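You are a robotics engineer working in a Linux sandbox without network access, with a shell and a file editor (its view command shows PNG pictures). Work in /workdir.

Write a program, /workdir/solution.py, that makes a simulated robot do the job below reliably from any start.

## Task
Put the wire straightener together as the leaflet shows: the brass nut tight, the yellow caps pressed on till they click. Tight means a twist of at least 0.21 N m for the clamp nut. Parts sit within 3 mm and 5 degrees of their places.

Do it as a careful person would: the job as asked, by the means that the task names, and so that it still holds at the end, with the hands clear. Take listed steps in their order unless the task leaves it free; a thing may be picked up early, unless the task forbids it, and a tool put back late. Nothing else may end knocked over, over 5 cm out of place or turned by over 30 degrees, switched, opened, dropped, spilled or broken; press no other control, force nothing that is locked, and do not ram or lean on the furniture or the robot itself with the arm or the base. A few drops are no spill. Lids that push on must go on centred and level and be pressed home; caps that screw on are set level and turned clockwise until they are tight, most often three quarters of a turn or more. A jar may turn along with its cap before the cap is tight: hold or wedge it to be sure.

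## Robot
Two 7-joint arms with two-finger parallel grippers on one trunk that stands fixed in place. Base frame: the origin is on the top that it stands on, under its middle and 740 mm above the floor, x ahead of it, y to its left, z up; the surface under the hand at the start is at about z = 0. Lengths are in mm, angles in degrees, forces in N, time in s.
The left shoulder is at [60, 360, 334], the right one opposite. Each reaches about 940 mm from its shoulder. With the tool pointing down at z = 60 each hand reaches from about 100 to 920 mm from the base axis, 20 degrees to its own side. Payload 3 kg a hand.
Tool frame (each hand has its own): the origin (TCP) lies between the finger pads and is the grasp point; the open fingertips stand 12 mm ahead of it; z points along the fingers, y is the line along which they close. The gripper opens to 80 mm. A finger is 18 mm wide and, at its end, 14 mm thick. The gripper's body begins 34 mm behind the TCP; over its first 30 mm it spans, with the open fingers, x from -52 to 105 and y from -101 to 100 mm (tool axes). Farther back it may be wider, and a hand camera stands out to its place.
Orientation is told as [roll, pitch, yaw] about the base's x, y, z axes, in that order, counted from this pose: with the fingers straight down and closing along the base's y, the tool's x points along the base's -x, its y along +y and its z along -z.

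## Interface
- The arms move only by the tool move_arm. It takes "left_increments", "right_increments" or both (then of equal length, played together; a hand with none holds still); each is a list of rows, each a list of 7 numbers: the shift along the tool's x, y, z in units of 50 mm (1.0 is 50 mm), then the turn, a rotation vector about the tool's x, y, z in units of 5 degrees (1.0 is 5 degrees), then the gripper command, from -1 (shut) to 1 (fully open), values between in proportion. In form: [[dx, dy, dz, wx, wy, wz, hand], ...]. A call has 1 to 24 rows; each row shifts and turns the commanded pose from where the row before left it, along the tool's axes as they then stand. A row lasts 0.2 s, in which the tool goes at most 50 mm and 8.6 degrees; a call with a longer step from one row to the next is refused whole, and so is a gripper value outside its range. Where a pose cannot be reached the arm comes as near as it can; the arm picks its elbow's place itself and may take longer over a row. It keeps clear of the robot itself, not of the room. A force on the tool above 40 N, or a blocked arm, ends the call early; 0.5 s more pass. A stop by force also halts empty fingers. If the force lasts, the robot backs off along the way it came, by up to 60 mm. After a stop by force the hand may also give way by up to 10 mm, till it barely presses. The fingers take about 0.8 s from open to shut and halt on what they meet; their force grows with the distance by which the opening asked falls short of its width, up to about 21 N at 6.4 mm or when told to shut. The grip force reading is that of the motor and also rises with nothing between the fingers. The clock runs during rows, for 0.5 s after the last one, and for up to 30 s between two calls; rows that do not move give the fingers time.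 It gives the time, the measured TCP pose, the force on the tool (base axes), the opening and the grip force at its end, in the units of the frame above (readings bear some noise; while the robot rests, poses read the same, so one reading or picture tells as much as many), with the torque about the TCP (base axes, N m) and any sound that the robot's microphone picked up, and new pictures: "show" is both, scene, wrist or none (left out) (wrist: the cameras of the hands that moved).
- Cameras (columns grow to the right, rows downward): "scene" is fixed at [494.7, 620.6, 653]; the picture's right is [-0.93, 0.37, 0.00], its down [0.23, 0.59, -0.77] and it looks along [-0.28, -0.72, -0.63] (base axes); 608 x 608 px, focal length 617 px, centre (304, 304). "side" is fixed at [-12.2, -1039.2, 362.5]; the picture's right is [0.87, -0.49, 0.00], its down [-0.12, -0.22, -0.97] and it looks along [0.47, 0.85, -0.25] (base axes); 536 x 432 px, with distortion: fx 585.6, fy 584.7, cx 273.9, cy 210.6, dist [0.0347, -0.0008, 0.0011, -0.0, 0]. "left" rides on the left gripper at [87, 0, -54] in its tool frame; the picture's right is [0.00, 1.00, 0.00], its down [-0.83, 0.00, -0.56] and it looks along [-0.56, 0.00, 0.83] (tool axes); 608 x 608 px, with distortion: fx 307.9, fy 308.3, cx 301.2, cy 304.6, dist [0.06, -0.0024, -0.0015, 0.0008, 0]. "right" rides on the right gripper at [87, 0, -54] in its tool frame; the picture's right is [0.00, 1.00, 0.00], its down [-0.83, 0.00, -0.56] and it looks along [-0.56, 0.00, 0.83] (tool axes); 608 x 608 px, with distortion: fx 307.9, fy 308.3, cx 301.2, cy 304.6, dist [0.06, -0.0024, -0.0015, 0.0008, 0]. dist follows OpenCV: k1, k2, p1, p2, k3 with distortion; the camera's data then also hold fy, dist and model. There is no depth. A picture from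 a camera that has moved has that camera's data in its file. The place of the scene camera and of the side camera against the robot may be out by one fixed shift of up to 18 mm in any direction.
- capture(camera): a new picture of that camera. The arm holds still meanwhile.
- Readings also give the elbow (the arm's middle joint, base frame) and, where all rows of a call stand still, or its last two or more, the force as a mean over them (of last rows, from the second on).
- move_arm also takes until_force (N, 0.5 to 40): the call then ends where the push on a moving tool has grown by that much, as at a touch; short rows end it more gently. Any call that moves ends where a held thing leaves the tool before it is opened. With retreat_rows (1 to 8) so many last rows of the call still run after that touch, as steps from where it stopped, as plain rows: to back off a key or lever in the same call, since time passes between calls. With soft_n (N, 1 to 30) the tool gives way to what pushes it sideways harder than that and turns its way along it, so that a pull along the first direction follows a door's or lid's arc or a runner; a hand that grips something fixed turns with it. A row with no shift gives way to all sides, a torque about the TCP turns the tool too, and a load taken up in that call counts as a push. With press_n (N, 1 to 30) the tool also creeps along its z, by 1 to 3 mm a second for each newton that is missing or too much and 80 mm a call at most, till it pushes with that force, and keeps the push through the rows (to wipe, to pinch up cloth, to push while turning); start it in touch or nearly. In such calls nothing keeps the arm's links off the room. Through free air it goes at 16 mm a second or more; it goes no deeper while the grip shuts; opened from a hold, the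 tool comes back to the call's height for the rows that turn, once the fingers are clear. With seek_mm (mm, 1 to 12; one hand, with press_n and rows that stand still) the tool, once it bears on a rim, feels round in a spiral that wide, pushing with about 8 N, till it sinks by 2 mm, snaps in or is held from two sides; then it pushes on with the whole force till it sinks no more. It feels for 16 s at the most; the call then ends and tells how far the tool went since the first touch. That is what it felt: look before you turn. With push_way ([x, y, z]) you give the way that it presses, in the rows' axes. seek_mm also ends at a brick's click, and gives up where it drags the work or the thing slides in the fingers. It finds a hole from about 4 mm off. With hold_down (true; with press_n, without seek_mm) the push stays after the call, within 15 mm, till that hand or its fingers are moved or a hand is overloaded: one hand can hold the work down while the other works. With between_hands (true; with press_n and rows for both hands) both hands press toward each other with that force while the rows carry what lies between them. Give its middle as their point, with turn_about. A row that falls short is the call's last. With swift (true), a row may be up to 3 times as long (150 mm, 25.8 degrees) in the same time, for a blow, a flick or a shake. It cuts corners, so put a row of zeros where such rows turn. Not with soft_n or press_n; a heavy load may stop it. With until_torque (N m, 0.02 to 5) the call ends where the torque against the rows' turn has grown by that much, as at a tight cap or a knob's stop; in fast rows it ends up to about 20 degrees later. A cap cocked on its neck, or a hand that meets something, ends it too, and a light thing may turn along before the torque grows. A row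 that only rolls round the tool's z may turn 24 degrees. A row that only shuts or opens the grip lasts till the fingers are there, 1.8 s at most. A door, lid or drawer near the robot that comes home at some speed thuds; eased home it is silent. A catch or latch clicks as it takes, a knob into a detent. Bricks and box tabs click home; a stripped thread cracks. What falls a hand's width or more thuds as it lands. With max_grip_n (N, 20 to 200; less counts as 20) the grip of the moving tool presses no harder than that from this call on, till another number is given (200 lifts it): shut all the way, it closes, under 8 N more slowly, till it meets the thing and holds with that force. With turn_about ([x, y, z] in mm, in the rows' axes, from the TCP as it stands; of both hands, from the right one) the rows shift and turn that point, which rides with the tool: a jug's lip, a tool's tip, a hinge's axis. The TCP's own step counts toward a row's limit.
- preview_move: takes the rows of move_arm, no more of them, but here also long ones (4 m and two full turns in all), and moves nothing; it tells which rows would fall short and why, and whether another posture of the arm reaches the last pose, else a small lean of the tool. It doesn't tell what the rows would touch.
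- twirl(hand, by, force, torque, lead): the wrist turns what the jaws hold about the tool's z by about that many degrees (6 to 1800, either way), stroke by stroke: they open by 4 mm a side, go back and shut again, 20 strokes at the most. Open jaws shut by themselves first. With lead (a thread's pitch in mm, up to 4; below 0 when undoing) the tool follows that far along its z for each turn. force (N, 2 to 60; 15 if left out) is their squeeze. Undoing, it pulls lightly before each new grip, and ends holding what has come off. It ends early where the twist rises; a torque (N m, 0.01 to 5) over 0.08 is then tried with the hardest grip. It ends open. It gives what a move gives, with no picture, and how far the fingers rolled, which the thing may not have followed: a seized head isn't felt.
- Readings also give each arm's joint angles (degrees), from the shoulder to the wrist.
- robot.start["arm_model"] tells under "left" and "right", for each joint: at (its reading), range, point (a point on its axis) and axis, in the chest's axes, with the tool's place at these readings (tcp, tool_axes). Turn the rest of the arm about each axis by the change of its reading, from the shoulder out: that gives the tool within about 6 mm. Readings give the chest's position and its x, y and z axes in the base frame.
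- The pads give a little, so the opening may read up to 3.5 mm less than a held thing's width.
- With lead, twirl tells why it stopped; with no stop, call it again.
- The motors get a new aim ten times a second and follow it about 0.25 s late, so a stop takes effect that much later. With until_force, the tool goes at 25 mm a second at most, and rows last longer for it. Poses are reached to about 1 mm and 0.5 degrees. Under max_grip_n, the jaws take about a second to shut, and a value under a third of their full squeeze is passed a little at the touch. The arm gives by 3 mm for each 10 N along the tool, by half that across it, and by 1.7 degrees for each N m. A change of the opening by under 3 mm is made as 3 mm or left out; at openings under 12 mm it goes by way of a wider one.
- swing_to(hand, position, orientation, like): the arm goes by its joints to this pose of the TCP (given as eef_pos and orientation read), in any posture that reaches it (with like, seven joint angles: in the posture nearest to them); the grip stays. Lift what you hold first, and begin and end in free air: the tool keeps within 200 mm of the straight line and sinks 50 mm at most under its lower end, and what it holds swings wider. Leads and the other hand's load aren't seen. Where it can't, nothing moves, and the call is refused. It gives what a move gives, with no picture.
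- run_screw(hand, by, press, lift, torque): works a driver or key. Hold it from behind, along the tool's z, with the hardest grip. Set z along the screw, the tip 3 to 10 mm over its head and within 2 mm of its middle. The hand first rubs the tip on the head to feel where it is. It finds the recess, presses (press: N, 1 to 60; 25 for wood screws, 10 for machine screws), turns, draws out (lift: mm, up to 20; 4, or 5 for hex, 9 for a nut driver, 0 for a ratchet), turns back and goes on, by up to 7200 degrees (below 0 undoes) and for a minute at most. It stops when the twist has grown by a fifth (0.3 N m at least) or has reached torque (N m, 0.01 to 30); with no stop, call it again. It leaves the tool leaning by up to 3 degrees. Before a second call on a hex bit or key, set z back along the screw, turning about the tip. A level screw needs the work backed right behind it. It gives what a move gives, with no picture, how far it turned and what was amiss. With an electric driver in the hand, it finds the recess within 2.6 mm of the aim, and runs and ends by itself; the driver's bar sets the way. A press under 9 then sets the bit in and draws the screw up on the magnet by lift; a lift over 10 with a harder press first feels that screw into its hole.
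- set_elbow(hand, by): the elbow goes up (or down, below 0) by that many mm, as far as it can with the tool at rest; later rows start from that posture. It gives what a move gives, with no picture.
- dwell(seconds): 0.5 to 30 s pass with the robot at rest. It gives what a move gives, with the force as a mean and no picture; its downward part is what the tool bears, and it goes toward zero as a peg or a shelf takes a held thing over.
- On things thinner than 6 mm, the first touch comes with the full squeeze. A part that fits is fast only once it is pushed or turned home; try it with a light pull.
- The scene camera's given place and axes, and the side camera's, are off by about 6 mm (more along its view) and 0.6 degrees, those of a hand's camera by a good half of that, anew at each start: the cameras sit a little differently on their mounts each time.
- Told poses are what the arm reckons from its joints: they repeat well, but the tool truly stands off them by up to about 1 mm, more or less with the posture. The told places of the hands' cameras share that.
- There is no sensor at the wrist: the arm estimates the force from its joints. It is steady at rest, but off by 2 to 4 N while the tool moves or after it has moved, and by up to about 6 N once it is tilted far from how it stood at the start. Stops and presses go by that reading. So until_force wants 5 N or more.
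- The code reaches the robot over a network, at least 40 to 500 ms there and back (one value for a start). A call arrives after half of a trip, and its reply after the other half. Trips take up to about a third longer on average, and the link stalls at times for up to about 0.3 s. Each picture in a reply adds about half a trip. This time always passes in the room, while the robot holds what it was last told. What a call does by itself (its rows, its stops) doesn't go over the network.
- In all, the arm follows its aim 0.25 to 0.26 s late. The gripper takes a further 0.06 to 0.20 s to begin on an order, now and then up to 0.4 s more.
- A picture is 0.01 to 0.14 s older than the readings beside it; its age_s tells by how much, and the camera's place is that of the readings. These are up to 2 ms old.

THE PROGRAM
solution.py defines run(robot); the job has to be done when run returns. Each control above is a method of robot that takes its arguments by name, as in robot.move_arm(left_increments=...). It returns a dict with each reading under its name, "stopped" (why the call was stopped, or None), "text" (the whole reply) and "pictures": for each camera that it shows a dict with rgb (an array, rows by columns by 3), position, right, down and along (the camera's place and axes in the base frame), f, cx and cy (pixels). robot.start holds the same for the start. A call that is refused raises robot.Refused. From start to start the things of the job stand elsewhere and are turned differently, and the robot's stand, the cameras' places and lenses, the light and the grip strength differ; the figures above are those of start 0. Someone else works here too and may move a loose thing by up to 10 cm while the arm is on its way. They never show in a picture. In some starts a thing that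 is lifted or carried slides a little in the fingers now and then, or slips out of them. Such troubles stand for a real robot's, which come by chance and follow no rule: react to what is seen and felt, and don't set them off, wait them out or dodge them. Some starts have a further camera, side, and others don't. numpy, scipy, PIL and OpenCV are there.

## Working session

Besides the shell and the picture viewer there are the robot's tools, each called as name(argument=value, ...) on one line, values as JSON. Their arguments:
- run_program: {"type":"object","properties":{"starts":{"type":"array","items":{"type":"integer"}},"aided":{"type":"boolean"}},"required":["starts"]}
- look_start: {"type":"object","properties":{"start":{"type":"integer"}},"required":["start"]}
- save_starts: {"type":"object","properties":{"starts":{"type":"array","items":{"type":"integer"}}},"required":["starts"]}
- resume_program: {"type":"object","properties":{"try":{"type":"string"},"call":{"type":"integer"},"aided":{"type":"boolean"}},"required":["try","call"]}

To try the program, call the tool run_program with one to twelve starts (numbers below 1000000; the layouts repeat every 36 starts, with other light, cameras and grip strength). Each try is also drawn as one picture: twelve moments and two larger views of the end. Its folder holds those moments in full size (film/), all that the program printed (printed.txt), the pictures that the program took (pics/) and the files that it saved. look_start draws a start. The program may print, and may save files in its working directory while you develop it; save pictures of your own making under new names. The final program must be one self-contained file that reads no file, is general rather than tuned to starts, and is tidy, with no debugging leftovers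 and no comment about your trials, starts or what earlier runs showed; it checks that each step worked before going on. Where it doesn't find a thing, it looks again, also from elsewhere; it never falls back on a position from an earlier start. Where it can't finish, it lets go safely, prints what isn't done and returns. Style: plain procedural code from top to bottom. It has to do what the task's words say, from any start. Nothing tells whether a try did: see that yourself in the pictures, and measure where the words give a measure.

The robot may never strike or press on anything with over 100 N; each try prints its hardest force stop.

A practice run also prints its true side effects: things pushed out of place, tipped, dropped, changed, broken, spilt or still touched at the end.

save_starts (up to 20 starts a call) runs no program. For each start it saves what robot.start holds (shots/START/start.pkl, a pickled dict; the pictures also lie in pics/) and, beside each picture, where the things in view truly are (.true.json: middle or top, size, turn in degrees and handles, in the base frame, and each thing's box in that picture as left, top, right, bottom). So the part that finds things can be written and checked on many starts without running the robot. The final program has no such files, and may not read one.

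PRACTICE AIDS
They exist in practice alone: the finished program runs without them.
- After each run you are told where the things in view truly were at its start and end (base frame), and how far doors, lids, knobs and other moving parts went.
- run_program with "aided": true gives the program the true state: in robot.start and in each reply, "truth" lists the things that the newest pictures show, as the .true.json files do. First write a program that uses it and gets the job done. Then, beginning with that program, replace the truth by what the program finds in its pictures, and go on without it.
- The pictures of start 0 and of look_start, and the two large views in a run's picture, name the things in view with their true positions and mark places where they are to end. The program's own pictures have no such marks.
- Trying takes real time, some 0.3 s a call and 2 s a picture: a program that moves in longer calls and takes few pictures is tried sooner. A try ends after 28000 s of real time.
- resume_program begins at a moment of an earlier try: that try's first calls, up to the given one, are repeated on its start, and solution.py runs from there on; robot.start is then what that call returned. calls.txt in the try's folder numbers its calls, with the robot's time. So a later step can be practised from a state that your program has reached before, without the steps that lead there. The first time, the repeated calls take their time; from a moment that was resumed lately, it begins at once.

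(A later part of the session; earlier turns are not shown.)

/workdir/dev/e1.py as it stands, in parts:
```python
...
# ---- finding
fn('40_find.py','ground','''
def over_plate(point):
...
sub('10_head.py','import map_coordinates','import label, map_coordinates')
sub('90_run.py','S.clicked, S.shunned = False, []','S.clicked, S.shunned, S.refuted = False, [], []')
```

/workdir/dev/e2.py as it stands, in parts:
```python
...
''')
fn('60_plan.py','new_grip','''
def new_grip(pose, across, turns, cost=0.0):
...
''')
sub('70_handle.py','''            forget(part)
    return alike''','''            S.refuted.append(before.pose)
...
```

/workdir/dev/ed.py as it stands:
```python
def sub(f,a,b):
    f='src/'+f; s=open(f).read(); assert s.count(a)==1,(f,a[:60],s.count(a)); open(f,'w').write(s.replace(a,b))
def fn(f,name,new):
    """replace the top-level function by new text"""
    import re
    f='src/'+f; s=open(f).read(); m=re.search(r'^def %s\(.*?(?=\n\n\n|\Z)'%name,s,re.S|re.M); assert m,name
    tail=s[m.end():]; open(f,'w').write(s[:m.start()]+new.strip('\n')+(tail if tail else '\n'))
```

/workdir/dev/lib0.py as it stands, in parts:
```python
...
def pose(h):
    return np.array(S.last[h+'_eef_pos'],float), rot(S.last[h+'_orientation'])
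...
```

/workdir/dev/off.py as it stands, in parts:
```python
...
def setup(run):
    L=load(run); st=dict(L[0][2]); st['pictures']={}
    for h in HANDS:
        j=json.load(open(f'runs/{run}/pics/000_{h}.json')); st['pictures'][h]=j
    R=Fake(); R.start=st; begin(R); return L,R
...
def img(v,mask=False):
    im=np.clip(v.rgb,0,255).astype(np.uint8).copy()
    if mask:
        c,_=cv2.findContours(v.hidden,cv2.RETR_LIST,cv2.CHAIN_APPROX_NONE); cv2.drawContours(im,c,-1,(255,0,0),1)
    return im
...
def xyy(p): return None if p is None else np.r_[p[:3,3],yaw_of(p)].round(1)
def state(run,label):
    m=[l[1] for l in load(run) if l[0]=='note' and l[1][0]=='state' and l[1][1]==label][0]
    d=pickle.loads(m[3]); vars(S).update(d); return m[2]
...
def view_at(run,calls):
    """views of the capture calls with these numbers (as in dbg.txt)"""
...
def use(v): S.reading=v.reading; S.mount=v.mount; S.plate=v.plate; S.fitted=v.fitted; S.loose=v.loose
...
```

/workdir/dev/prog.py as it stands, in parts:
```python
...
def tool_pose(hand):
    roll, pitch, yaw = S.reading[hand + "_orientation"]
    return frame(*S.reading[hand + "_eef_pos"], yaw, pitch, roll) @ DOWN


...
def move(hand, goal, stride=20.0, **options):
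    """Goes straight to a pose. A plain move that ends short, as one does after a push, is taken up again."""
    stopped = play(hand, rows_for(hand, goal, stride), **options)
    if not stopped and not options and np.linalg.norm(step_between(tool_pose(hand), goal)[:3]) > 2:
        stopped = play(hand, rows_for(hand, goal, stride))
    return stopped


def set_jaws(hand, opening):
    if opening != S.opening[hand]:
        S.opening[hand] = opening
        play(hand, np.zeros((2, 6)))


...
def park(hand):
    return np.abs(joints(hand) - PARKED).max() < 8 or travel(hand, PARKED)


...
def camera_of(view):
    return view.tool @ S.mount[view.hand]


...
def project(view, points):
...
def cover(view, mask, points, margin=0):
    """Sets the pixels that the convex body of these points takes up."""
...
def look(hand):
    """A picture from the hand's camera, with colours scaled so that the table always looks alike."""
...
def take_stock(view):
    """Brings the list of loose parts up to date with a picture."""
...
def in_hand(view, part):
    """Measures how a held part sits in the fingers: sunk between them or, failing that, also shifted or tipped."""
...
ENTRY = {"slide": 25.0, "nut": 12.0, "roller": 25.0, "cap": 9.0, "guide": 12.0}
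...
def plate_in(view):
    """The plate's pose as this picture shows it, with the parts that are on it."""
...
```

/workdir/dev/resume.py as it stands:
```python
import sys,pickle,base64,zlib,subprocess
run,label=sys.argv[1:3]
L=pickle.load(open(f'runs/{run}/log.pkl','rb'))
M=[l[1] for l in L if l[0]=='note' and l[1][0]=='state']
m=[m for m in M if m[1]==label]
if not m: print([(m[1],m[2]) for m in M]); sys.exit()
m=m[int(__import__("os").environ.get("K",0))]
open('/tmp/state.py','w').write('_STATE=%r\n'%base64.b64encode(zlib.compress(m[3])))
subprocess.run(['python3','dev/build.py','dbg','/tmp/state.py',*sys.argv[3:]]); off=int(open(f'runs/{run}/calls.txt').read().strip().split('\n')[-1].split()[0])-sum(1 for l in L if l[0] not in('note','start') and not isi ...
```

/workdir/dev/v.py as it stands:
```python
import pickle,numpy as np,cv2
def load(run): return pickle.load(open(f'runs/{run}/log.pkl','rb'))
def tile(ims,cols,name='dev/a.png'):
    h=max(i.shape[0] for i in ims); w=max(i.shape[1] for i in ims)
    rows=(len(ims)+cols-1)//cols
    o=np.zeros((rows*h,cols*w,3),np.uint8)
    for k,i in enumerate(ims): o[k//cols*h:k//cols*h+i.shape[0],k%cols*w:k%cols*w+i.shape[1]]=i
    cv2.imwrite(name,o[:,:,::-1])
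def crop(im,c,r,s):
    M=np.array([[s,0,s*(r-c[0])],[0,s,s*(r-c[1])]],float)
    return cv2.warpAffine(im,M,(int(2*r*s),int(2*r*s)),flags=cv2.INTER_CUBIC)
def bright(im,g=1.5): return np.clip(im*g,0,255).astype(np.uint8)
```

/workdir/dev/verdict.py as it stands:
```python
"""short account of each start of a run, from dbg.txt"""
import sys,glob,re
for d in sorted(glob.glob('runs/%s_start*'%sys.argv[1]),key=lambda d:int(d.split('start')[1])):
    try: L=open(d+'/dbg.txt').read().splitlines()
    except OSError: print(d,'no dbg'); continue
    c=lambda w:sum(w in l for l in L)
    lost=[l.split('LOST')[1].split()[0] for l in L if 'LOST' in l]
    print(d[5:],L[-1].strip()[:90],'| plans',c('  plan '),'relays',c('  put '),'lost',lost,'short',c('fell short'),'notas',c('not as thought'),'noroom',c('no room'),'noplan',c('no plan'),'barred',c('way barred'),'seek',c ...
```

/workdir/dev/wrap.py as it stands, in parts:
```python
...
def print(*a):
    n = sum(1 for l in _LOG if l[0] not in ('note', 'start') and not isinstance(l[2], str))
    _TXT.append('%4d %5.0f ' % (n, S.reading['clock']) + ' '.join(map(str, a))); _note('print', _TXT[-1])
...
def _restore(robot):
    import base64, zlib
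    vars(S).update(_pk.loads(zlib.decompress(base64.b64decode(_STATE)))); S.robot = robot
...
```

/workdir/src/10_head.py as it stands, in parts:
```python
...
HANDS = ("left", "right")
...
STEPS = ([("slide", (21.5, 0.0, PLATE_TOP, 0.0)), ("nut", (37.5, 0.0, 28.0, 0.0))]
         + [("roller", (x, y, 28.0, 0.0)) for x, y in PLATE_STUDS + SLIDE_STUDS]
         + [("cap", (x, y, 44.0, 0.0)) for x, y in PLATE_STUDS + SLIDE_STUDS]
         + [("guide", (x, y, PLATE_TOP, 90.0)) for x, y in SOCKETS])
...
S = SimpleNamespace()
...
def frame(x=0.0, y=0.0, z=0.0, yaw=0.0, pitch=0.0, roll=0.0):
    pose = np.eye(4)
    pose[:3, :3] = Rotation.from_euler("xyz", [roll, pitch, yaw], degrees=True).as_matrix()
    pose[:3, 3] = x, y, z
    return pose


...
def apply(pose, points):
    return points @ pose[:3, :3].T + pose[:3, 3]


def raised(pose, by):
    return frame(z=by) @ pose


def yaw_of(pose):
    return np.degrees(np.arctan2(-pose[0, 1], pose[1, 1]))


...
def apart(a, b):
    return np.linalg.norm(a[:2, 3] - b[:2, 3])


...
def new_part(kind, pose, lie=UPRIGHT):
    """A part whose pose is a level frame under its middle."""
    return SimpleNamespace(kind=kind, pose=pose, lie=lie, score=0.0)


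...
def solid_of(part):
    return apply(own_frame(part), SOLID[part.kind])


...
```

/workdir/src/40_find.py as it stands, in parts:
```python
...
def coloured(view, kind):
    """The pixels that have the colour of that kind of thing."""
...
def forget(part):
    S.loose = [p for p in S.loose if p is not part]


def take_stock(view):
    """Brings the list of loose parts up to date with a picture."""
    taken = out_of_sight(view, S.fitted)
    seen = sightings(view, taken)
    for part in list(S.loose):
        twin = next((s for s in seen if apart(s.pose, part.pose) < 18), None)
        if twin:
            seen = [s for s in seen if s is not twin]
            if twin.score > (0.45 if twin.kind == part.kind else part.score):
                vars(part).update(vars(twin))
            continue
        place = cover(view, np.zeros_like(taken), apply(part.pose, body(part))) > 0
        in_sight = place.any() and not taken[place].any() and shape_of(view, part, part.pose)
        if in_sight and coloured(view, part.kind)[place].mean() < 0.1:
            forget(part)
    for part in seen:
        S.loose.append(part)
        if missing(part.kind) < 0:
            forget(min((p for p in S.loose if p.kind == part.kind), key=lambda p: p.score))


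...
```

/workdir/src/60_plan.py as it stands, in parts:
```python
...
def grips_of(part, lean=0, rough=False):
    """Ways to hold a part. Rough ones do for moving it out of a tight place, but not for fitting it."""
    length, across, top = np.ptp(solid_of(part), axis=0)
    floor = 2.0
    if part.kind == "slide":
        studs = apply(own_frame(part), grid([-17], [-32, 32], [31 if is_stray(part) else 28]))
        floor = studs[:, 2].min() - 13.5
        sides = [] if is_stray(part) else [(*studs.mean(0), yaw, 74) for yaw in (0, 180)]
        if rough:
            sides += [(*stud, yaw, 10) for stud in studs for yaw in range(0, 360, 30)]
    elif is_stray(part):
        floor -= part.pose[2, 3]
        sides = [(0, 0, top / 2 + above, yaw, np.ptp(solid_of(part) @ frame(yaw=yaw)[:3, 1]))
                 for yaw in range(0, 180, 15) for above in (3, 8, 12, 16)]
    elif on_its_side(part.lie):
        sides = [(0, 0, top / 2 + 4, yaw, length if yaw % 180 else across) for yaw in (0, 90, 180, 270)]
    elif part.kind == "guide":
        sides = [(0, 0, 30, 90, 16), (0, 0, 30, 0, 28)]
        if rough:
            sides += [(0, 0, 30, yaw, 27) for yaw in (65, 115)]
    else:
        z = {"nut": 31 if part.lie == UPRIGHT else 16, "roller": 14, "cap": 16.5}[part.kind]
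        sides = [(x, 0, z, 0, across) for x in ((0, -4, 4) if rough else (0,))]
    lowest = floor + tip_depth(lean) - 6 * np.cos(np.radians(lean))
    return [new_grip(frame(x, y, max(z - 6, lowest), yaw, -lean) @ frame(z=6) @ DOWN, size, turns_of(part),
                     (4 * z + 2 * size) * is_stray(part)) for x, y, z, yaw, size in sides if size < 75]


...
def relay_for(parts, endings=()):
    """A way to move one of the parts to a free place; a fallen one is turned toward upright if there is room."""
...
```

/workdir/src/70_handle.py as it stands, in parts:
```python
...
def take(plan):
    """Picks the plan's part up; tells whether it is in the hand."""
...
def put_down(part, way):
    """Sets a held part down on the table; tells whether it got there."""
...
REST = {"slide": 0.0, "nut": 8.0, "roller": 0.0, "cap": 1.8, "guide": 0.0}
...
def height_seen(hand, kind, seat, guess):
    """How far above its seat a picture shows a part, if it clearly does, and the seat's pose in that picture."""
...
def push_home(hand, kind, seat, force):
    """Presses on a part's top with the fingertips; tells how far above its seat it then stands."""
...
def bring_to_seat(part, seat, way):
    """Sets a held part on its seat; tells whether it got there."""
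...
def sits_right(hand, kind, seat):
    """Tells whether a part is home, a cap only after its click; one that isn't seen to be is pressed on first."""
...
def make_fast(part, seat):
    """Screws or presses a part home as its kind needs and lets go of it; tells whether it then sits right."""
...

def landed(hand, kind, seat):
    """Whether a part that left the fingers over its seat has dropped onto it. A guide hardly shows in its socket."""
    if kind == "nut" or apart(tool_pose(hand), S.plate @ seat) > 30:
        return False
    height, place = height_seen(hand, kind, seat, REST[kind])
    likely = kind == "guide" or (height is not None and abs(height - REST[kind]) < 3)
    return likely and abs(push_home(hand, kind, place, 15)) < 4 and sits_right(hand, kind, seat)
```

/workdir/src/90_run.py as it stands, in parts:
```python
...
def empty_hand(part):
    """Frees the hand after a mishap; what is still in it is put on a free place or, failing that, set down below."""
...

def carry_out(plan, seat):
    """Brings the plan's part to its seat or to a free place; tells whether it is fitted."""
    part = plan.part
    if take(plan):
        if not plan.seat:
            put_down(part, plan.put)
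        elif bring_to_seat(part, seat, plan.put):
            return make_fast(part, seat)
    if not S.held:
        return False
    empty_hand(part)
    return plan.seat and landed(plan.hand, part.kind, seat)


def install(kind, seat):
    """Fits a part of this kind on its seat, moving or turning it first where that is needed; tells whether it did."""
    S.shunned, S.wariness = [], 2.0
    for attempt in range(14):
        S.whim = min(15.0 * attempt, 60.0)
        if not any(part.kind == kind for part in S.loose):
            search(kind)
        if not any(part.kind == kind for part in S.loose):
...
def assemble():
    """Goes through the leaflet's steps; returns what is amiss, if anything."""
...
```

```bash
cd /workdir && python3 dev/verdict.py 052; for s in 57 74 76 77 79 72; do echo == $s; grep -E "DROP (slide|nut|roller|cap)|stray|no plan|no room" runs/052_start$s/dbg.txt | grep -v guide | cut -c1-120 | head -24; done
```

```text
052_start57 1382  2196 Not done: the guide could not be fitted; 2 parts are not in place. | plans 27 relays 6 lost ['slide', 'slide', 'cap', 'guide'] short 2 notas 1 noroom 0 noplan 2 barred 1 seek 2 pushed 1
052_start72 1786  2778 Not done: the guide could not be fitted; 1 parts are not in place. | plans 34 relays 6 lost ['slide', 'slide', 'nut', 'roller', 'roller', 'roller', 'cap', 'guide', 'guide'] short 4 notas 1 noroom 0 noplan 2 barred 0 seek 2 pushed 3
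052_start74 825  1212 Not done: the guide could not be fitted; 2 parts are not in place. | plans 19 relays 3 lost ['slide', 'slide', 'guide'] short 0 notas 1 noroom 0 noplan 2 barred 0 seek 2 pushed 2
052_start76 1157  1822 The wire straightener is assembled. | plans 25 relays 5 lost ['slide', 'slide', 'roller', 'roller', 'guide', 'guide'] short 0 notas 3 noroom 0 noplan 0 barred 0 seek 1 pushed 3
052_start77 1074  1626 Not done: the guide could not be fitted; 2 parts are not in place. | plans 25 relays 8 lost ['slide', 'slide', 'roller', 'cap', 'guide'] short 0 notas 1 noroom 0 noplan 2 barred 0 seek 1 pushed 2
052_start79 714  1132 The wire straightener is assembled. | plans 22 relays 4 lost ['slide', 'roller', 'guide', 'guide', 'guide'] short 0 notas 1 noroom 0 noplan 0 barred 0 seek 2 pushed 3
== 57
  88   127   DROP slide 37 [-0. -3.]
 159   227     stray slide [334. 161.  13.] 4 [-179.  157.] 0.82
 159   227   plan slide stray right 354 [332. 159.  16.] lean 0 w 10 34 z 49 [168. -54.]
 230   331     stray slide [333. 160.  12.] 5 [-177.  156.] 0.8
 230   331   plan slide stray right 350 [332. 159.  16.] lean 0 w 10 34 z 49 [206. -40.]
 302   436     stray slide [334. 159.  13.] 3 [-180.  155.] 0.81
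 302   436   plan slide stray right 348 [332. 160.  16.] lean 0 w 10 34 z 49 [232. -55.]
 351   512   DROP slide 55 [-0. -6.]
 424   613     stray slide [343. 151.  16.] -1 [180. 166.] 0.82
 424   613   plan slide stray right 355 [343. 150.  17.] lean 0 w 10 34 z 50 [231. -55.]
 498   723     stray slide [344. 150.  15.] -80 [101. 179.] 0.85
 498   723   plan slide stray right 375 [343. 150.  16.] lean 0 w 10 34 z 47 [199. -44.]
 832  1368   DROP cap 25 [ 2. -3.]
 901  1461     stray cap [296. 214.  41.] 0 [-69.  37.] 0.98
 901  1461   plan cap stray right 288 [296. 214.  41.] lean 0 w 22 46 z 57 [320. -60.]
1379  2168   no plan
1379  2168   no plan
== 74
 113   136   DROP slide 34 [1. 1.]
 183   217     stray slide [331.  45.  14.] -177 [-0. 24.] 0.85
 183   217   plan slide stray right 325 [332.  45.  17.] lean 0 w 10 34 z 51 [ 452. -255.]
 223   274   DROP slide 55 [22.  1.]
 332   403     stray slide [410.  48.  -1.] -1 [-178.   17.] 0.85
 332   403   plan slide stray left 369 [409.  49.   1.] lean 0 w 10 34 z 44 [ 163. -144.]
 822  1187   no plan
 822  1187   no plan
== 76
  88   123   DROP slide 32 [ 0. -0.]
 158   217     stray slide [ 344. -150.   15.] -5 [175. 172.] 0.8
 158   217   plan slide stray left 349 [ 343. -149.   21.] lean 0 w 10 34 z 54 [256.  62.]
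 283   402     stray slide [267.  98.   1.] -39 [53.  4.] 0.85
 283   402   plan slide stray right 371 [267.  98.   0.] lean 0 w 10 34 z 44 [371. 228.]
 320   465   DROP slide 55 [-1. -3.]
 389   556     stray slide [ 332. -144.   14.] 173 [178.  22.] 0.85
 389   556   plan slide stray left 344 [ 332. -145.   17.] lean 0 w 10 34 z 50 [300.  95.]
 538   771     stray slide [263.  97.  -1.] 18 [96. 10.] 0.81
 538   771   plan slide stray right 341 [264.  96.  -0.] lean 0 w 10 34 z 35 [263.  60.]
 690   995     stray slide [265.  95.   0.] 12 [1. 5.] 0.84
 690   995   plan slide stray right 360 [265.  94.   0.] lean 0 w 10 34 z 44 [389. 292.]
 944  1516   DROP roller 36 [-0.  1.]
== 77
 124   163   DROP slide 33 [-2. -1.]
 206   270     stray slide [332.  53.  12.] 6 [-180.  154.] 0.8
 206   270   plan slide stray right 333 [331.  52.  17.] lean 0 w 10 34 z 50 [ 472. -245.]
 258   349   DROP slide 55 [-0.  5.]
 340   457     stray slide [331.  53.  14.] -1 [-180.  158.] 0.8
 340   457   plan slide stray left 336 [330.  53.  17.] lean 0 w 10 34 z 50 [ 402. -205.]
 492   803   DROP roller 40 [ 2. -1.]
 589   925     stray roller [416.  56.  -2.] -136 [121.   7.] 0.9
 589   925   plan roller stray left 308 [416.  56.  -2.] lean 0 w 41 65 z 14 [200.   0.]
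 737  1150   DROP cap 24 [ 3. -2.]
1071  1602   no plan
1071  1602   no plan
== 79
  87   112   DROP slide 37 [1. 2.]
== 72
  90   126   DROP slide 40 [-4.  0.]
 161   224     stray slide [332. -90.  15.] -178 [-1. 23.] 0.84
 161   224   plan slide stray left 378 [331. -91.  15.] lean 0 w 10 34 z 49 [275. 142.]
 229   323     stray slide [332. -91.  13.] 4 [  2. 156.] 0.87
 229   323   plan slide stray left 396 [331. -91.  15.] lean 0 w 10 34 z 49 [292. 155.]
 305   435     stray slide [332. -92.  13.] 178 [-178.   22.] 0.85
 305   435   plan slide stray left 391 [331. -92.  15.] lean 0 w 10 34 z 49 [298. 165.]
 374   534     stray slide [331. -92.  13.] -175 [175.  21.] 0.81
 374   534   plan slide stray left 410 [330. -92.  15.] lean 0 w 10 34 z 49 [300. 175.]
 451   647     stray slide [330. -93.  15.] -178 [178.  19.] 0.83
 451   647   plan slide stray left 356 [329. -92.  16.] lean 0 w 10 34 z 49 [357. 216.]
 504   735   DROP slide 55 [-3. 12.]
 574   832     stray slide [333. -97.  14.] -9 [  3. 160.] 0.77
 574   832   plan slide stray left 403 [332. -97.  16.] lean 0 w 10 34 z 50 [266. 140.]
 676   996   DROP nut 18 [0. 0.]
 743  1088     stray nut [ 359. -100.   39.] -165 [ 27. 101.] 0.71
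 743  1088   plan nut stray right 325 [ 359. -100.   39.] lean 0 w 31 55 z 59 [200.   0.]
 814  1192     stray nut [357. -99.  39.] -20 [30. 93.] 0.69
 814  1192   plan nut stray left 328 [357. -99.  39.] lean 0 w 31 55 z 58 [200.   0.]
 893  1310     stray nut [ 362. -100.   42.] -30 [ 97. 104.] 0.76
 893  1310   plan nut stray left 335 [ 362. -100.   42.] lean 0 w 35 59 z 62 [200.   0.]
1105  1755     stray roller [359. -24.  15.] -70 [-40.   0.] 0.99
1105  1755   plan roller stray right 331 [359. -24.  15.] lean 0 w 40 64 z 31 [320. 120.]
1146  1825   DROP roller 40 [1. 0.]
```

```bash
cd /workdir && for s in 57 72 76; do echo == $s; grep -A7 -E "plan (slide|nut) stray" runs/052_start$s/dbg.txt | grep -v -E "looked round|suspect|studs up|stray (slide|nut) \[|^--" | cut -c1-170 | head -44; done
```

```text
== 57
 159   227   plan slide stray right 354 [332. 159.  16.] lean 0 w 10 34 z 49 [168. -54.]
 165   241       ! stopped in row 2 (right hand): the force on the tool changed by as much as was asked; the commanded pose now l []
 165   241     fell short [-0.2  1.   5.1  0.1  0.  -0.2]
 230   331   plan slide stray right 350 [332. 159.  16.] lean 0 w 10 34 z 49 [206. -40.]
 236   345     fell short [ 0.1  0.5  4.1 -0.6 -0.1  0. ]
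 302   436   plan slide stray right 348 [332. 160.  16.] lean 0 w 10 34 z 49 [232. -55.]
 309   452     grip 9.6 41.1
 319   469       ! stopped in row 4 (right hand): the force on the tool changed by as much as was asked; the commanded pose now l []
 319   469     put 5.4 0.0
 333   486     found slide (0, 0) [193. -75.   0.] -92 0.98
 333   486   plan slide (0, 0) right 76 [193. -75.   0.] lean 0 w 74 80 z 28 
 424   613   plan slide stray right 355 [343. 150.  17.] lean 0 w 10 34 z 50 [231. -55.]
 432   630     grip 9.6 41.1
 433   632       ! stopped in row 4 (right hand): the force on the tool changed by as much as was asked; the commanded pose now l []
 498   723   plan slide stray right 375 [343. 150.  16.] lean 0 w 10 34 z 47 [199. -44.]
 508   744     grip 9.6 41.3
 518   762       ! stopped in row 5 (right hand): the force on the tool changed by as much as was asked; the commanded pose now l []
 518   762     put 0.4 0.0
 530   777     found slide (0, 0) [199. -80.   0.] -151 0.89
 530   777   plan slide (0, 0) right 108 [199. -80.   0.] lean 0 w 74 80 z 28 
== 72
 161   224   plan slide stray left 378 [331. -91.  15.] lean 0 w 10 34 z 49 [275. 142.]
 166   236     fell short [0.2 0.3 4.  0.3 0.1 0.2]
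 229   323   plan slide stray left 396 [331. -91.  15.] lean 0 w 10 34 z 49 [292. 155.]
 239   343     fell short [-0.3  0.2  3.9 -0.7 -0.4  0.3]
 305   435   plan slide stray left 391 [331. -92.  15.] lean 0 w 10 34 z 49 [298. 165.]
 310   448       ! stopped in row 2 (left hand): the force on the tool changed by as much as was asked; the commanded pose now li []
 310   448     fell short [ 0.7 -0.5  4.4  0.7  0.1  0. ]
 374   534   plan slide stray left 410 [330. -92.  15.] lean 0 w 10 34 z 49 [300. 175.]
 383   553       ! stopped in row 2 (left hand): the force on the tool changed by as much as was asked; the commanded pose now li []
 383   553     fell short [ 0.  -0.2  1.2  0.   0.2  0.4]
 451   647   plan slide stray left 356 [329. -92.  16.] lean 0 w 10 34 z 49 [357. 216.]
 457   660     grip 11.2 45.4
 465   676       ! stopped in row 3 (left hand): the force on the tool changed by as much as was asked; the commanded pose now li []
 465   676     put 6.6 0.0
 481   696     found slide (0, 0) [324. 193.   0.] 143 0.96
 481   696   plan slide (0, 0) right 85 [324. 193.   0.] lean 0 w 74 80 z 28 
 574   832   plan slide stray left 403 [332. -97.  16.] lean 0 w 10 34 z 50 [266. 140.]
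 584   852     grip 9.6 44.8
 594   869    refused swing_to it found no way there; nothing moved
 598   880       ! stopped in row 4 (left hand): the force on the tool changed by as much as was asked; the commanded pose now li []
 598   880     put 3.5 0.0
 613   901     found slide (0, 0) [267. 181.   0.] 150 0.89
 743  1088   plan nut stray right 325 [ 359. -100.   39.] lean 0 w 31 55 z 59 [200.   0.]
 749  1103     grip 31.2 45.1
 750  1104       ! stopped in row 3 (right hand): the force on the tool changed by as much as was asked; the commanded pose now l []
 814  1192   plan nut stray left 328 [357. -99.  39.] lean 0 w 31 55 z 58 [200.   0.]
 826  1218     grip 31.2 44.2
 827  1219       ! stopped in row 3 (left hand): the force on the tool changed by as much as was asked; the commanded pose now li []
 893  1310   plan nut stray left 335 [ 362. -100.   42.] lean 0 w 35 59 z 62 [200.   0.]
 899  1327     grip 31.2 44.6
 905  1338       ! stopped in row 2 (left hand): the force on the tool changed by as much as was asked; the commanded pose now li []
 905  1338     put 6.6 -0.0
 919  1356     found nut (0, 0) [197.  -0.   0.] 0 0.62
 919  1356   plan nut (0, 0) left 32 [197.  -0.   0.] lean 0 w 31 55 z 31 
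== 76
 158   217   plan slide stray left 349 [ 343. -149.   21.] lean 0 w 10 34 z 54 [256.  62.]
 164   231     grip 9.6 32.9
 169   242       ! stopped in row 5 (left hand): the force on the tool changed by as much as was asked; the commanded pose now li []
 169   242     put 13.6 0.0
 193   274     found roller (0, 0) [231.  87.   0.] 0 0.49
 283   402   plan slide stray right 371 [267.  98.   0.] lean 0 w 10 34 z 44 [371. 228.]
 289   417     grip 9.9 32.7
 295   431     put -10.9 -0.0
 307   445     found slide (0, 0) [380. 264.   0.] 14 0.93
 307   445   plan slide (0, 0) right 77 [380. 264.   0.] lean 0 w 74 80 z 28 
 310   449     relocate slide (0, 0) 0.88 [-0.1  0.1  0.4 -0.2]
 389   556   plan slide stray left 344 [ 332. -145.   17.] lean 0 w 10 34 z 50 [300.  95.]
 402   581     grip 13.1 33.0
 410   596       ! stopped in row 4 (left hand): the force on the tool changed by as much as was asked; the commanded pose now li []
 410   596     put 6.6 -0.0
 452   652     found slide (0, 0) [261. 100.   0.] 110 0.46
 538   771   plan slide stray right 341 [264.  96.  -0.] lean 0 w 10 34 z 35 [263.  60.]
 548   793     grip 9.6 32.5
 555   807       ! stopped in row 3 (right hand): the force on the tool changed by as much as was asked; the commanded pose now l []
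 555   807     put 6.0 -0.0
 600   869     found roller (0, 0) [228.  86.   0.] 0 0.56
 690   995   plan slide stray right 360 [265.  94.   0.] lean 0 w 10 34 z 44 [389. 292.]
 700  1018     grip 9.9 32.9
 706  1032     put -11.8 -0.0
 718  1045     found slide (0, 0) [382. 255.   0.] -40 0.78
 718  1045   plan slide (0, 0) right 64 [382. 255.   0.] lean 0 w 74 80 z 28 
 725  1055     relocate slide (0, 0) 0.86 [-0.  -0.6  0.3  0.2]
```

```bash
cd /workdir && sed -n 1,40p runs/052_start76/dbg.txt | cut -c1-150; python3 - <<'EOF'
import sys; sys.path.insert(0,'dev')
from off import *
for lab in ('step0','lost1'):
    state('052_start76',lab); print(lab,[(p.kind,p.pose[:2,3].round().tolist(),round(p.score,2)) for p in S.loose])
EOF
```

```text
  35    42    mount right [ 3.4  0.7 -4.   0.1  0.4  0.1] rms 0.25
  66    86    mount left [ 1.7  3.1 -2.5  0.   0.1 -0. ] rms 0.38
  72    96   plan slide (0, 0) left 22 [ 299. -390.    0.] lean 0 w 74 80 z 28 
  78   108     relocate slide (0, 0) 0.81 [-0.6  1.6 -0.2 -0.4]
  80   111     relocate slide (0, 0) 0.79 [ 0.2  0.  -0.2  0. ]
  82   115     grip 73.9 32.6
  87   122     in hand 0.73 [ 0.8 -0.6  0.1  0.1 -0.1  0.1] 73.9
  87   122     plate 0.52 [ 0.2  0.2 -0.1 -0.   0.1 -0. ]
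  88   123   DROP slide 32 [ 0. -0.]
  93   130   LOST slide [ 327. -149.  106.] 0.0
  97   134     plate 0.53 [-0.1  0.1 -0.2  0.   0.2 -0.1]
  97   134     seen slide 0.43 [-0.3  0.1 10.2]
 127   174     looked round 6 {'slide': 1, 'roller': 1}
 127   174     suspect slide [ 343. -149.   18.] 6.2
 158   217     looked round 6 {'slide': 1, 'roller': 2}
 158   217     studs up [0.63 0.77 0.69 0.95 0.66 0.87 0.57 0.77 0.66 0.85 0.69 0.93]
 158   217     stray slide [ 344. -150.   15.] -5 [175. 172.] 0.8
 158   217   plan slide stray left 349 [ 343. -149.   21.] lean 0 w 10 34 z 54 [256.  62.]
 164   231     grip 9.6 32.9
 169   242       ! stopped in row 5 (left hand): the force on the tool changed by as much as was asked; the commanded pose now li []
 169   242     put 13.6 0.0
 183   260     looked round 2 {}
 193   274     looked round 2 {}
 193   274     found roller (0, 0) [231.  87.   0.] 0 0.49
 203   288     looked round 2 {}
 203   288     found slide (0, 0) [266.  99.   0.] 15 0.51
 213   301     looked round 2 {}
 213   301     found roller (0, 0) [174. 246.   0.] 0 0.88
 213   301   plan slide (0, 0) right 66 [266.  99.   0.] lean 0 w 74 80 z 28 
 220   312     relocate slide (0, 0) 0.24 [ 0.3 -0.   0.1  0.3]
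 220   312     not as thought slide (0, 0)
 253   359     looked round 6 {'slide': 1}
 253   359     suspect slide [268.  98.   0.] 5.3
 283   402     looked round 6 {'slide': 1}
 283   402     studs up [0.76 0.63 0.85 0.71 0.9  0.65 0.62 0.58 0.99 0.71 0.77 0.68]
 283   402     stray slide [267.  98.   1.] -39 [53.  4.] 0.85
 283   402   plan slide stray right 371 [267.  98.   0.] lean 0 w 10 34 z 44 [371. 228.]
 289   417     grip 9.9 32.7
 295   431     put -10.9 -0.0
 298   433     looked round 0 {}
step0 [('slide', [299.0, -390.0], np.float64(0.81)), ('cap', [442.0, -91.0], np.float64(0.77)), ('cap', [402.0, -142.0], np.float64(0.78)), ('cap', [464.0, -409.0], np.float64(0.84)), ('nut', [485.0, -548.0], np.float64(0.48)), ('cap', [171.0, -165.0], np.float64(0.85)), ('cap', [170.0, -213.0], np.float64(0.81)), ('roller', [513.0, 189.0], np.float64(0.85)), ('roller', [425.0, 58.0], np.float64(0.89)), ('roller', [369.0, 130.0], np.float64(0.87)), ('roller', [228.0, 86.0], np.float64(0.92)), ('roller', [172.0, 246.0], np.float64(0.92)), ('guide', [365.0, 39.0], np.float64(0.65)), ('guide', [272.0, 218.0], np.float64(0.58))]
lost1 [('cap', [442.0, -91.0], np.float64(0.77)), ('cap', [402.0, -142.0], np.float64(0.78)), ('cap', [464.0, -409.0], np.float64(0.84)), ('nut', [485.0, -548.0], np.float64(0.48)), ('cap', [171.0, -165.0], np.float64(0.85)), ('cap', [170.0, -213.0], np.float64(0.81)), ('roller', [513.0, 189.0], np.float64(0.85)), ('roller', [425.0, 58.0], np.float64(0.89)), ('roller', [369.0, 130.0], np.float64(0.87)), ('roller', [228.0, 86.0], np.float64(0.92)), ('roller', [172.0, 246.0], np.float64(0.92)), ('guide', [365.0, 39.0], np.float64(0.65)), ('guide', [272.0, 218.0], np.float64(0.58))]
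```

```bash
cd /workdir && cat > dev/t42.py <<'EOF'
from off import *
run='052_start76'
L=load(run); n=0; cs=[]
for name,kw,r in L[1:]:
    if name=='note' or isinstance(r,str): continue
    n+=1
    if name=='capture' and 97<n<=158: cs.append(n)
V=view_at(run,cs); use(V[0]); S.loose=list(S.loose); ims=[]
for c,v in zip(cs,V):
    S.reading=v.reading; before=list(S.loose); take_stock(v)
    for p in before:
        if all(p is not q for q in S.loose):
            eye=camera_of(v)[:3,3]; print(c,p.kind,xyy(p.pose),eye.round(),np.hypot(*(eye-p.pose[:3,3])[:2])/eye[2])
            ims.append(crop(img(v,True),project(v,p.pose[None,:3,3])[0],40,4))
tile(ims,4,'/tmp/a.png')
EOF
OMP_NUM_THREADS=1 python3 dev/t42.py
```

```text
118 roller [173.6 248.8   0.   -0. ] [ 466. -264.  345.] 1.71139785503771
149 roller [229.4  88.1   0.   -0. ] [ 485. -260.  143.] 3.0245366264781315
```

View /tmp/a.png

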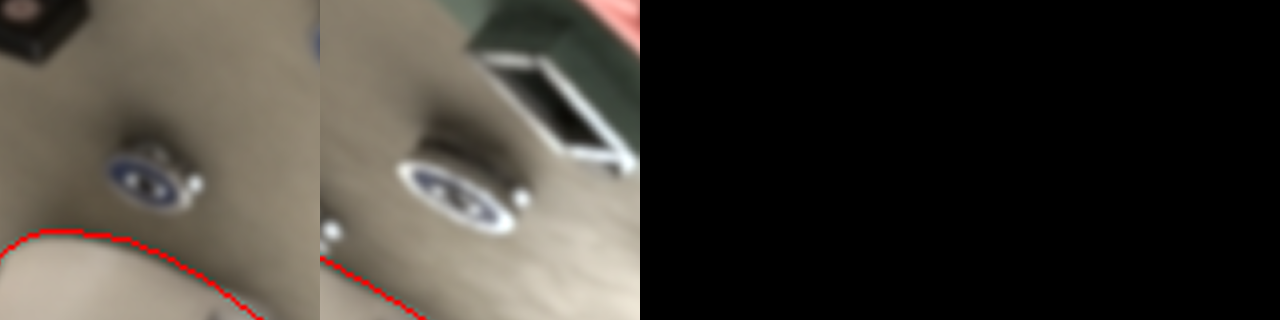

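```bash
cd /workdir && cat > /tmp/e7.py <<'EOF'
import sys; sys.path.insert(0,'dev')
from ed import sub, fn
sub('40_find.py','''        if in_sight and coloured(view, part.kind)[place].mean() < 0.1:
            forget(part)
''','''        if in_sight and coloured(view, part.kind)[place].mean() < 0.1:
            part.score = 0.0
            if apart(part.pose, camera_of(view)) < 1.4 * camera_of(view)[2, 3]:
                forget(part)
''')
sub('40_find.py','''    """Brings the list of loose parts up to date with a picture."""''','''    """Brings the list of loose parts up to date with a picture; only a steep view shows that one is gone."""''')
sub('60_plan.py','''            sides += [(*stud, yaw, 10) for stud in studs for yaw in range(0, 360, 30)]''','''            level = [yaw for yaw in range(0, 360, 30) if abs(np.sin(np.radians(yaw))) * part.lie[1] < 6]
            sides += [(*stud, yaw, 10) for stud in studs for yaw in level]''')
fn('70_handle.py','landed','''
def landed(hand, kind, seat):
    """Whether a part that left the fingers over its seat is seen and felt to have dropped onto it."""
    height, place = height_seen(hand, kind, seat, REST[kind])
    seen = kind != "nut" and height is not None and abs(height - REST[kind]) < 3
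    return seen and abs(push_home(hand, kind, place, 15) - REST[kind]) < 2 and sits_right(hand, kind, seat)
''')
fn('90_run.py','carry_out','''
def carry_out(plan, seat):
    """Brings the plan's part to its seat or to a free place; tells whether it is fitted."""
    part = plan.part
    if take(plan):
        if not plan.seat:
            put_down(part, plan.put)
        elif bring_to_seat(part, seat, plan.put):
            return make_fast(part, seat)
    if not S.held:
        return False
    empty_hand(part)
    if not plan.seat or apart(tool_pose(plan.hand), S.plate @ seat) > 25:
        return False
    if landed(plan.hand, part.kind, seat):
        return True
    # A guide that stands cocked in its socket hardly shows in a picture, so the fingers feel for it.
    rescue = part.kind == "guide" and relay_for([new_part("guide", S.plate @ seat, (0, 25))])
    if rescue: print('  feel', rescue.hand, round(yaw_of(rescue.take.line[0]) - yaw_of(S.plate)), rescue.take.line[0][:3, 3].round(), round(rescue.take.opening)) #D
    return bool(rescue) and carry_out(rescue, seat)
''')
EOF
python3 /tmp/e7.py && python3 dev/build.py && cat > dev/t43.py <<'EOF'
from off import *
for run in ('052_start57','052_start74','052_start77','052_start72','052_start76','052_start79'):
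  for lab in ('step12','step13'):
    setup(run)
    try: state(run,lab)
    except IndexError: continue
    S.wariness=2; S.shunned=[]; out=[]
    for whim in (0,15,45):
        S.whim=whim
        seat=frame(*STEPS[len(S.fitted)][1]); t=time.time()
        r=relay_for([new_part("guide", S.plate @ seat, (0, 25))])
        out.append(r and (r.hand, round(yaw_of(r.take.line[0]) - yaw_of(S.plate)), round(r.take.line[0][2, 3]), round(r.take.opening)))
    print(run,lab,out)
EOF
OMP_NUM_THREADS=1 python3 dev/t43.py
```

```text
052_start57 step12 [('right', 90, 38, 52), ('right', 90, 38, 52), ('left', -90, 38, 52)]
052_start74 step12 [('left', -90, 38, 52), ('left', -105, 38, 59), ('right', 90, 38, 52)]
052_start77 step12 [('left', -90, 38, 52), ('left', -90, 38, 52), ('left', -90, 38, 52)]
052_start72 step12 [('left', -90, 37, 52), ('left', -90, 37, 52), ('left', -90, 37, 52)]
052_start72 step13 [('right', 90, 37, 52), ('right', 90, 37, 52), ('left', -75, 37, 59)]
052_start76 step12 [('left', -90, 38, 52), ('left', -90, 38, 52), ('left', -105, 38, 59)]
052_start76 step13 [('left', -90, 38, 52), ('right', 90, 38, 52), ('right', 75, 38, 59)]
052_start79 step12 [('left', -90, 38, 52), ('right', 90, 38, 52), ('left', -90, 38, 52)]
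052_start79 step13 [('right', 90, 38, 52), ('right', 90, 38, 52), ('right', 75, 43, 59)]
```

```bash
cd /workdir && cat > /tmp/e8.py <<'EOF'
import sys; sys.path.insert(0,'dev')
from ed import sub, fn
sub('90_run.py','new_part("guide", S.plate @ seat, (0, 25))','new_part("guide", raised(S.plate @ seat, 5), (0, 25))')
EOF
python3 /tmp/e8.py; cat > dev/x7.py <<'EOF'
_lower=lower_onto
_DONE=[]
def lower_onto(part, seat):
    r=S.random; hand=part.hand; n=len(S.fitted); k=_DONE.count(n); _DONE.append(n)
    if k>=2: return _lower(part, seat)
    view=look(hand); in_hand(view,part)
    cover(view, view.hidden, apply(view.tool @ np.linalg.inv(part.grip), solid_of(part)), 4)
    goal=plate_in(view) @ seat @ part.grip; up=ENTRY[part.kind]+3+r.uniform(0,14)
    off=r.normal(0,2,2)
    move(hand,frame(*off)@raised(goal,up),12)
    print('  DROP',part.kind,round(up),off.round())
    set_jaws(hand,min(80,part.width+6)); move(hand,raised(tool_pose(hand),25)); set_jaws(hand,0)
    return False
def run(robot):
    _restore(robot); print(assemble())
    for hand in HANDS: park(hand)
EOF
python3 dev/resume.py 046_start57 step12 dev/x7.py
```

```text
call 416
```

resume_program(try="046_start57", call=416)

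```text
start 57: the program ran to its end; ended at 1722 s after 614 calls; force stops 0; side effects: none; picture: runs/053_start57/film.png
truly, at the start (base frame, mm): roller slide middle [452.0, -309.0, 19.0], turned -172.0 degrees; grooved roller middle [459.0, 323.0, 8.0], turned -86.0 degrees; grooved roller middle [255.0, 402.0, 8.0], turned 68.0 degrees; grooved roller middle [462.0, 242.0, 8.0], turned -180.0 degrees; grooved roller middle [422.0, 78.0, 8.0], turned 85.0 degrees; grooved roller middle [264.0, 580.0, 8.0], turned -13.0 degrees; wire guide middle [197.0, 187.0, 17.0], turned 49.0 degrees; wire guide middle [410.0, 546.0, 17.0], turned 47.0 degrees; clamp nut middle [481.0, 29.0, 18.0], turned 16.0 degrees; stud cap middle [294.0, -144.0, 8.0], turned 69.0 degrees; stud cap middle [377.0, -187.0, 8.0], turned -14.0 degrees; stud cap middle [478.0, 111.0, 8.0], turned 56.0 degrees; stud cap middle [427.0, 185.0, 8.0], turned -58.0 degrees; stud cap middle [215.0, 133.0, 8.0], turned -31.0 degrees; leaflet middle [630.0, 85.0, 133.0], turned -87.0 degrees
truly, at the end (base frame, mm): roller slide middle [344.0, 150.0, 35.0], turned -90.0 degrees; grooved roller middle [291.0, 150.0, 36.0], turned -101.0 degrees; grooved roller middle [328.0, 117.0, 36.0], turned 8.0 degrees; grooved roller middle [291.0, 86.0, 36.0], turned -153.0 degrees; grooved roller middle [291.0, 214.0, 36.0], turned -155.0 degrees; grooved roller middle [328.0, 181.0, 36.0], turned -59.0 degrees; wire guide middle [309.0, 262.0, 35.0], turned -90.0 degrees; wire guide middle [309.0, 32.0, 33.0], turned -91.0 degrees; clamp nut middle [360.0, 150.0, 46.0], turned 50.0 degrees; stud cap middle [327.0, 182.0, 52.0], turned 99.0 degrees; stud cap middle [327.0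, 118.0, 52.0], turned 16.0 degrees; stud cap middle [291.0, 86.0, 52.0], turned 87.0 degrees; stud cap middle [291.0, 150.0, 52.0], turned 2.0 degrees; stud cap middle [291.0, 214.0, 52.0], turned 61.0 degrees
 611  1696 the guide could not be fitted; 1 parts are not in place real 741 s, cpu 94 s
```

```bash
cd /workdir && grep -v -E "plate |relocate|in hand" runs/053_start57/dbg.txt | cut -c1-140 | head -70
```

```text
   0   765   plan guide (0, 0) left 21 [409. 545.   0.] lean 0 w 28 52 z 30 
   9   781     grip 27.2 40.7
  15   789   DROP guide 29 [-1. -2.]
  20   796   LOST guide [309.  32. 108.] 0.0
  24   800     seen guide 0.22 [-0.   0.1 -0.1]
  24   800   feel right 90 [309.  32.  43.] 52
  34   823     grip 0.0 29.4
  67   868     looked round 6 {'guide': 1}
  77   881     looked round 2 {'guide': 1}
  77   881     found guide (0, 0) [197. 187.   0.] 51 0.76
  77   881     suspect guide [306. 184.  17.] 3.3
 107   922     looked round 6 {'guide': 1}
 107   922     stray guide [310. 129.  19.] -64 [178.  99.] 0.29
 107   922   plan guide (0, 0) right 176 [198. 187.   0.] lean 0 w 16 40 z 30 [320. -60.]
 119   955     grip 15.2 41.6
 126   967       ! stopped in row 6 (right hand): the force on the tool changed by as much as was asked; the commanded pose now l []
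 126   967     put -0.5 0.3
 159  1010     looked round 6 {'guide': 1}
 169  1023     looked round 2 {'guide': 1}
 169  1023     found guide (0, 0) [320. -59.   0.] 119 0.86
 169  1023     suspect guide [321.  58.  16.] 5.3
 200  1065     looked round 6 {'guide': 1}
 200  1065     stray guide [321.  65.  19.] 87 [-168.   89.] 0.63
 200  1065   plan guide stray right 378 [321.  65.  19.] lean 0 w 44 68 z 46 [400. -60.]
 208  1083     grip 0.0 30.2
 239  1124     looked round 6 {'guide': 1}
 239  1124     suspect guide [340.  69.  18.] 3.9
 269  1165     looked round 6 {'guide': 1}
 269  1165     stray guide [342.  65.  15.] 119 [-2. 89.] 0.55
 269  1165   plan guide stray right 391 [342.  65.  15.] lean 0 w 36 50 z 31 [400. -60.]
 277  1182     grip 27.2 41.0
 282  1194       ! stopped in row 7 (right hand): the force on the tool changed by as much as was asked; the commanded pose now l []
 282  1194     put -1.3 0.0
 285  1197     looked round 0 {}
 292  1205     looked round 2 {}
 292  1205     found guide (0, 90) [401. -57.   0.] 75 0.87
 292  1205   plan guide (0, 90) right 268 [401. -57.   0.] lean 32 w 28 52 z 17 [404. -67.]
 307  1231     grip 27.2 40.6
 319  1253       ! stopped in row 5 (right hand): the force on the tool changed by as much as was asked; the commanded pose now l []
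 319  1253     put 1.2 0.2
 322  1257     looked round 0 {}
 331  1269     looked round 2 {}
 331  1269     found guide (0, 0) [401. -63.   0.] 119 0.81
 331  1269   plan guide (0, 0) left 54 [321. -59.   0.] lean 0 w 28 52 z 30 
 346  1295     grip 27.2 41.2
 354  1306   DROP guide 22 [1. 2.]
 359  1313   LOST guide [309.  32. 108.] 0.0
 363  1317     seen guide 0.37 [0.  0.1 0.1]
 363  1317   feel left -90 [309.  32.  43.] 52
 368  1331     grip 0.0 31.9
 371  1334     looked round 0 {}
 378  1343     looked round 2 {}
 378  1343     found guide (0, 180) [334. -31.   0.] 98 0.74
 378  1343   plan guide (0, 0) left 55 [402. -62.   0.] lean 0 w 28 52 z 30 
 385  1355     grip 27.2 41.2
 393  1366     rest [-0.1  0.3  0.3] [-3.4, 1.2, 6.5]
 397  1370     seen guide 0.74 [-0.  -0.3 -0.2]
 397  1370   plan guide (0, 180) left 193 [334. -31.   0.] lean 48 w 28 52 z 21 [304. -80.]
 407  1388     grip 28.0 41.4
 417  1406       ! stopped in row 5 (left hand): the force on the tool changed by as much as was asked; the commanded pose now li []
 417  1406     put -0.1 3.2
 420  1409     looked round 0 {}
 430  1422     looked round 2 {}
 430  1422     found guide (0, 90) [300. -80.   0.] 180 0.88
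 430  1422   plan guide (0, 90) left 214 [300. -80.   0.] lean 48 w 28 52 z 17 [323. -66.]
 439  1439     grip 27.2 40.9
 449  1457       ! stopped in row 7 (left hand): the force on the tool changed by as much as was asked; the commanded pose now li []
 449  1457     put 0.0 -0.7
 452  1460     looked round 0 {}
 463  1475     looked round 2 {}
```

```bash
cd /workdir && grep -v -E "plate |relocate|in hand" runs/053_start57/dbg.txt | cut -c1-140 | tail -n +71
```

```text
 463  1475     found guide (0, 0) [321. -62.   0.] 119 0.89
 463  1475   plan guide (0, 0) right 54 [321. -62.   0.] lean 0 w 16 40 z 30 
 475  1495     grip 15.3 41.1
 481  1503   DROP guide 29 [1. 0.]
 486  1509   LOST guide [308. 268. 108.] 0.0
 490  1514     seen guide 0.18 [ 0.2  0.1 -7.3]
 490  1514   feel right 90 [309. 268.  43.] 52
 498  1532     grip 28.0 41.0
 504  1545       ! stopped in row 4 (right hand): the force on the tool changed by as much as was asked; the commanded pose now l []
 504  1545     put 2.7 0.0
 507  1548     looked round 0 {}
 514  1557     looked round 2 {}
 514  1557     found guide (0, 0) [319. -61.   0.] 90 0.82
 514  1557   plan guide (0, 0) right 54 [319. -61.   0.] lean 0 w 16 40 z 30 
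 521  1568     grip 15.2 41.3
 526  1575   DROP guide 27 [-2.  0.]
 531  1581   LOST guide [309. 268. 107.] 0.0
 535  1586     seen guide 0.07 [ 0.1  0.1 -7.5]
 535  1586   feel right 60 [309. 268.  43.] 63
 542  1603     grip 34.7 40.0
 543  1604       ! stopped in row 3 (right hand): the force on the tool changed by as much as was asked; the commanded pose now l []
 581  1656     looked round 6 {'guide': 1}
 581  1656     suspect guide [308. 187.  17.] 2.0
 611  1696     looked round 6 {'guide': 1}
 611  1696     stray guide [308. 127.  15.] -60 [-176.  101.] 0.29
 611  1696   no plan
 611  1696   no plan
 611  1696 the guide could not be fitted; 1 parts are not in place
```

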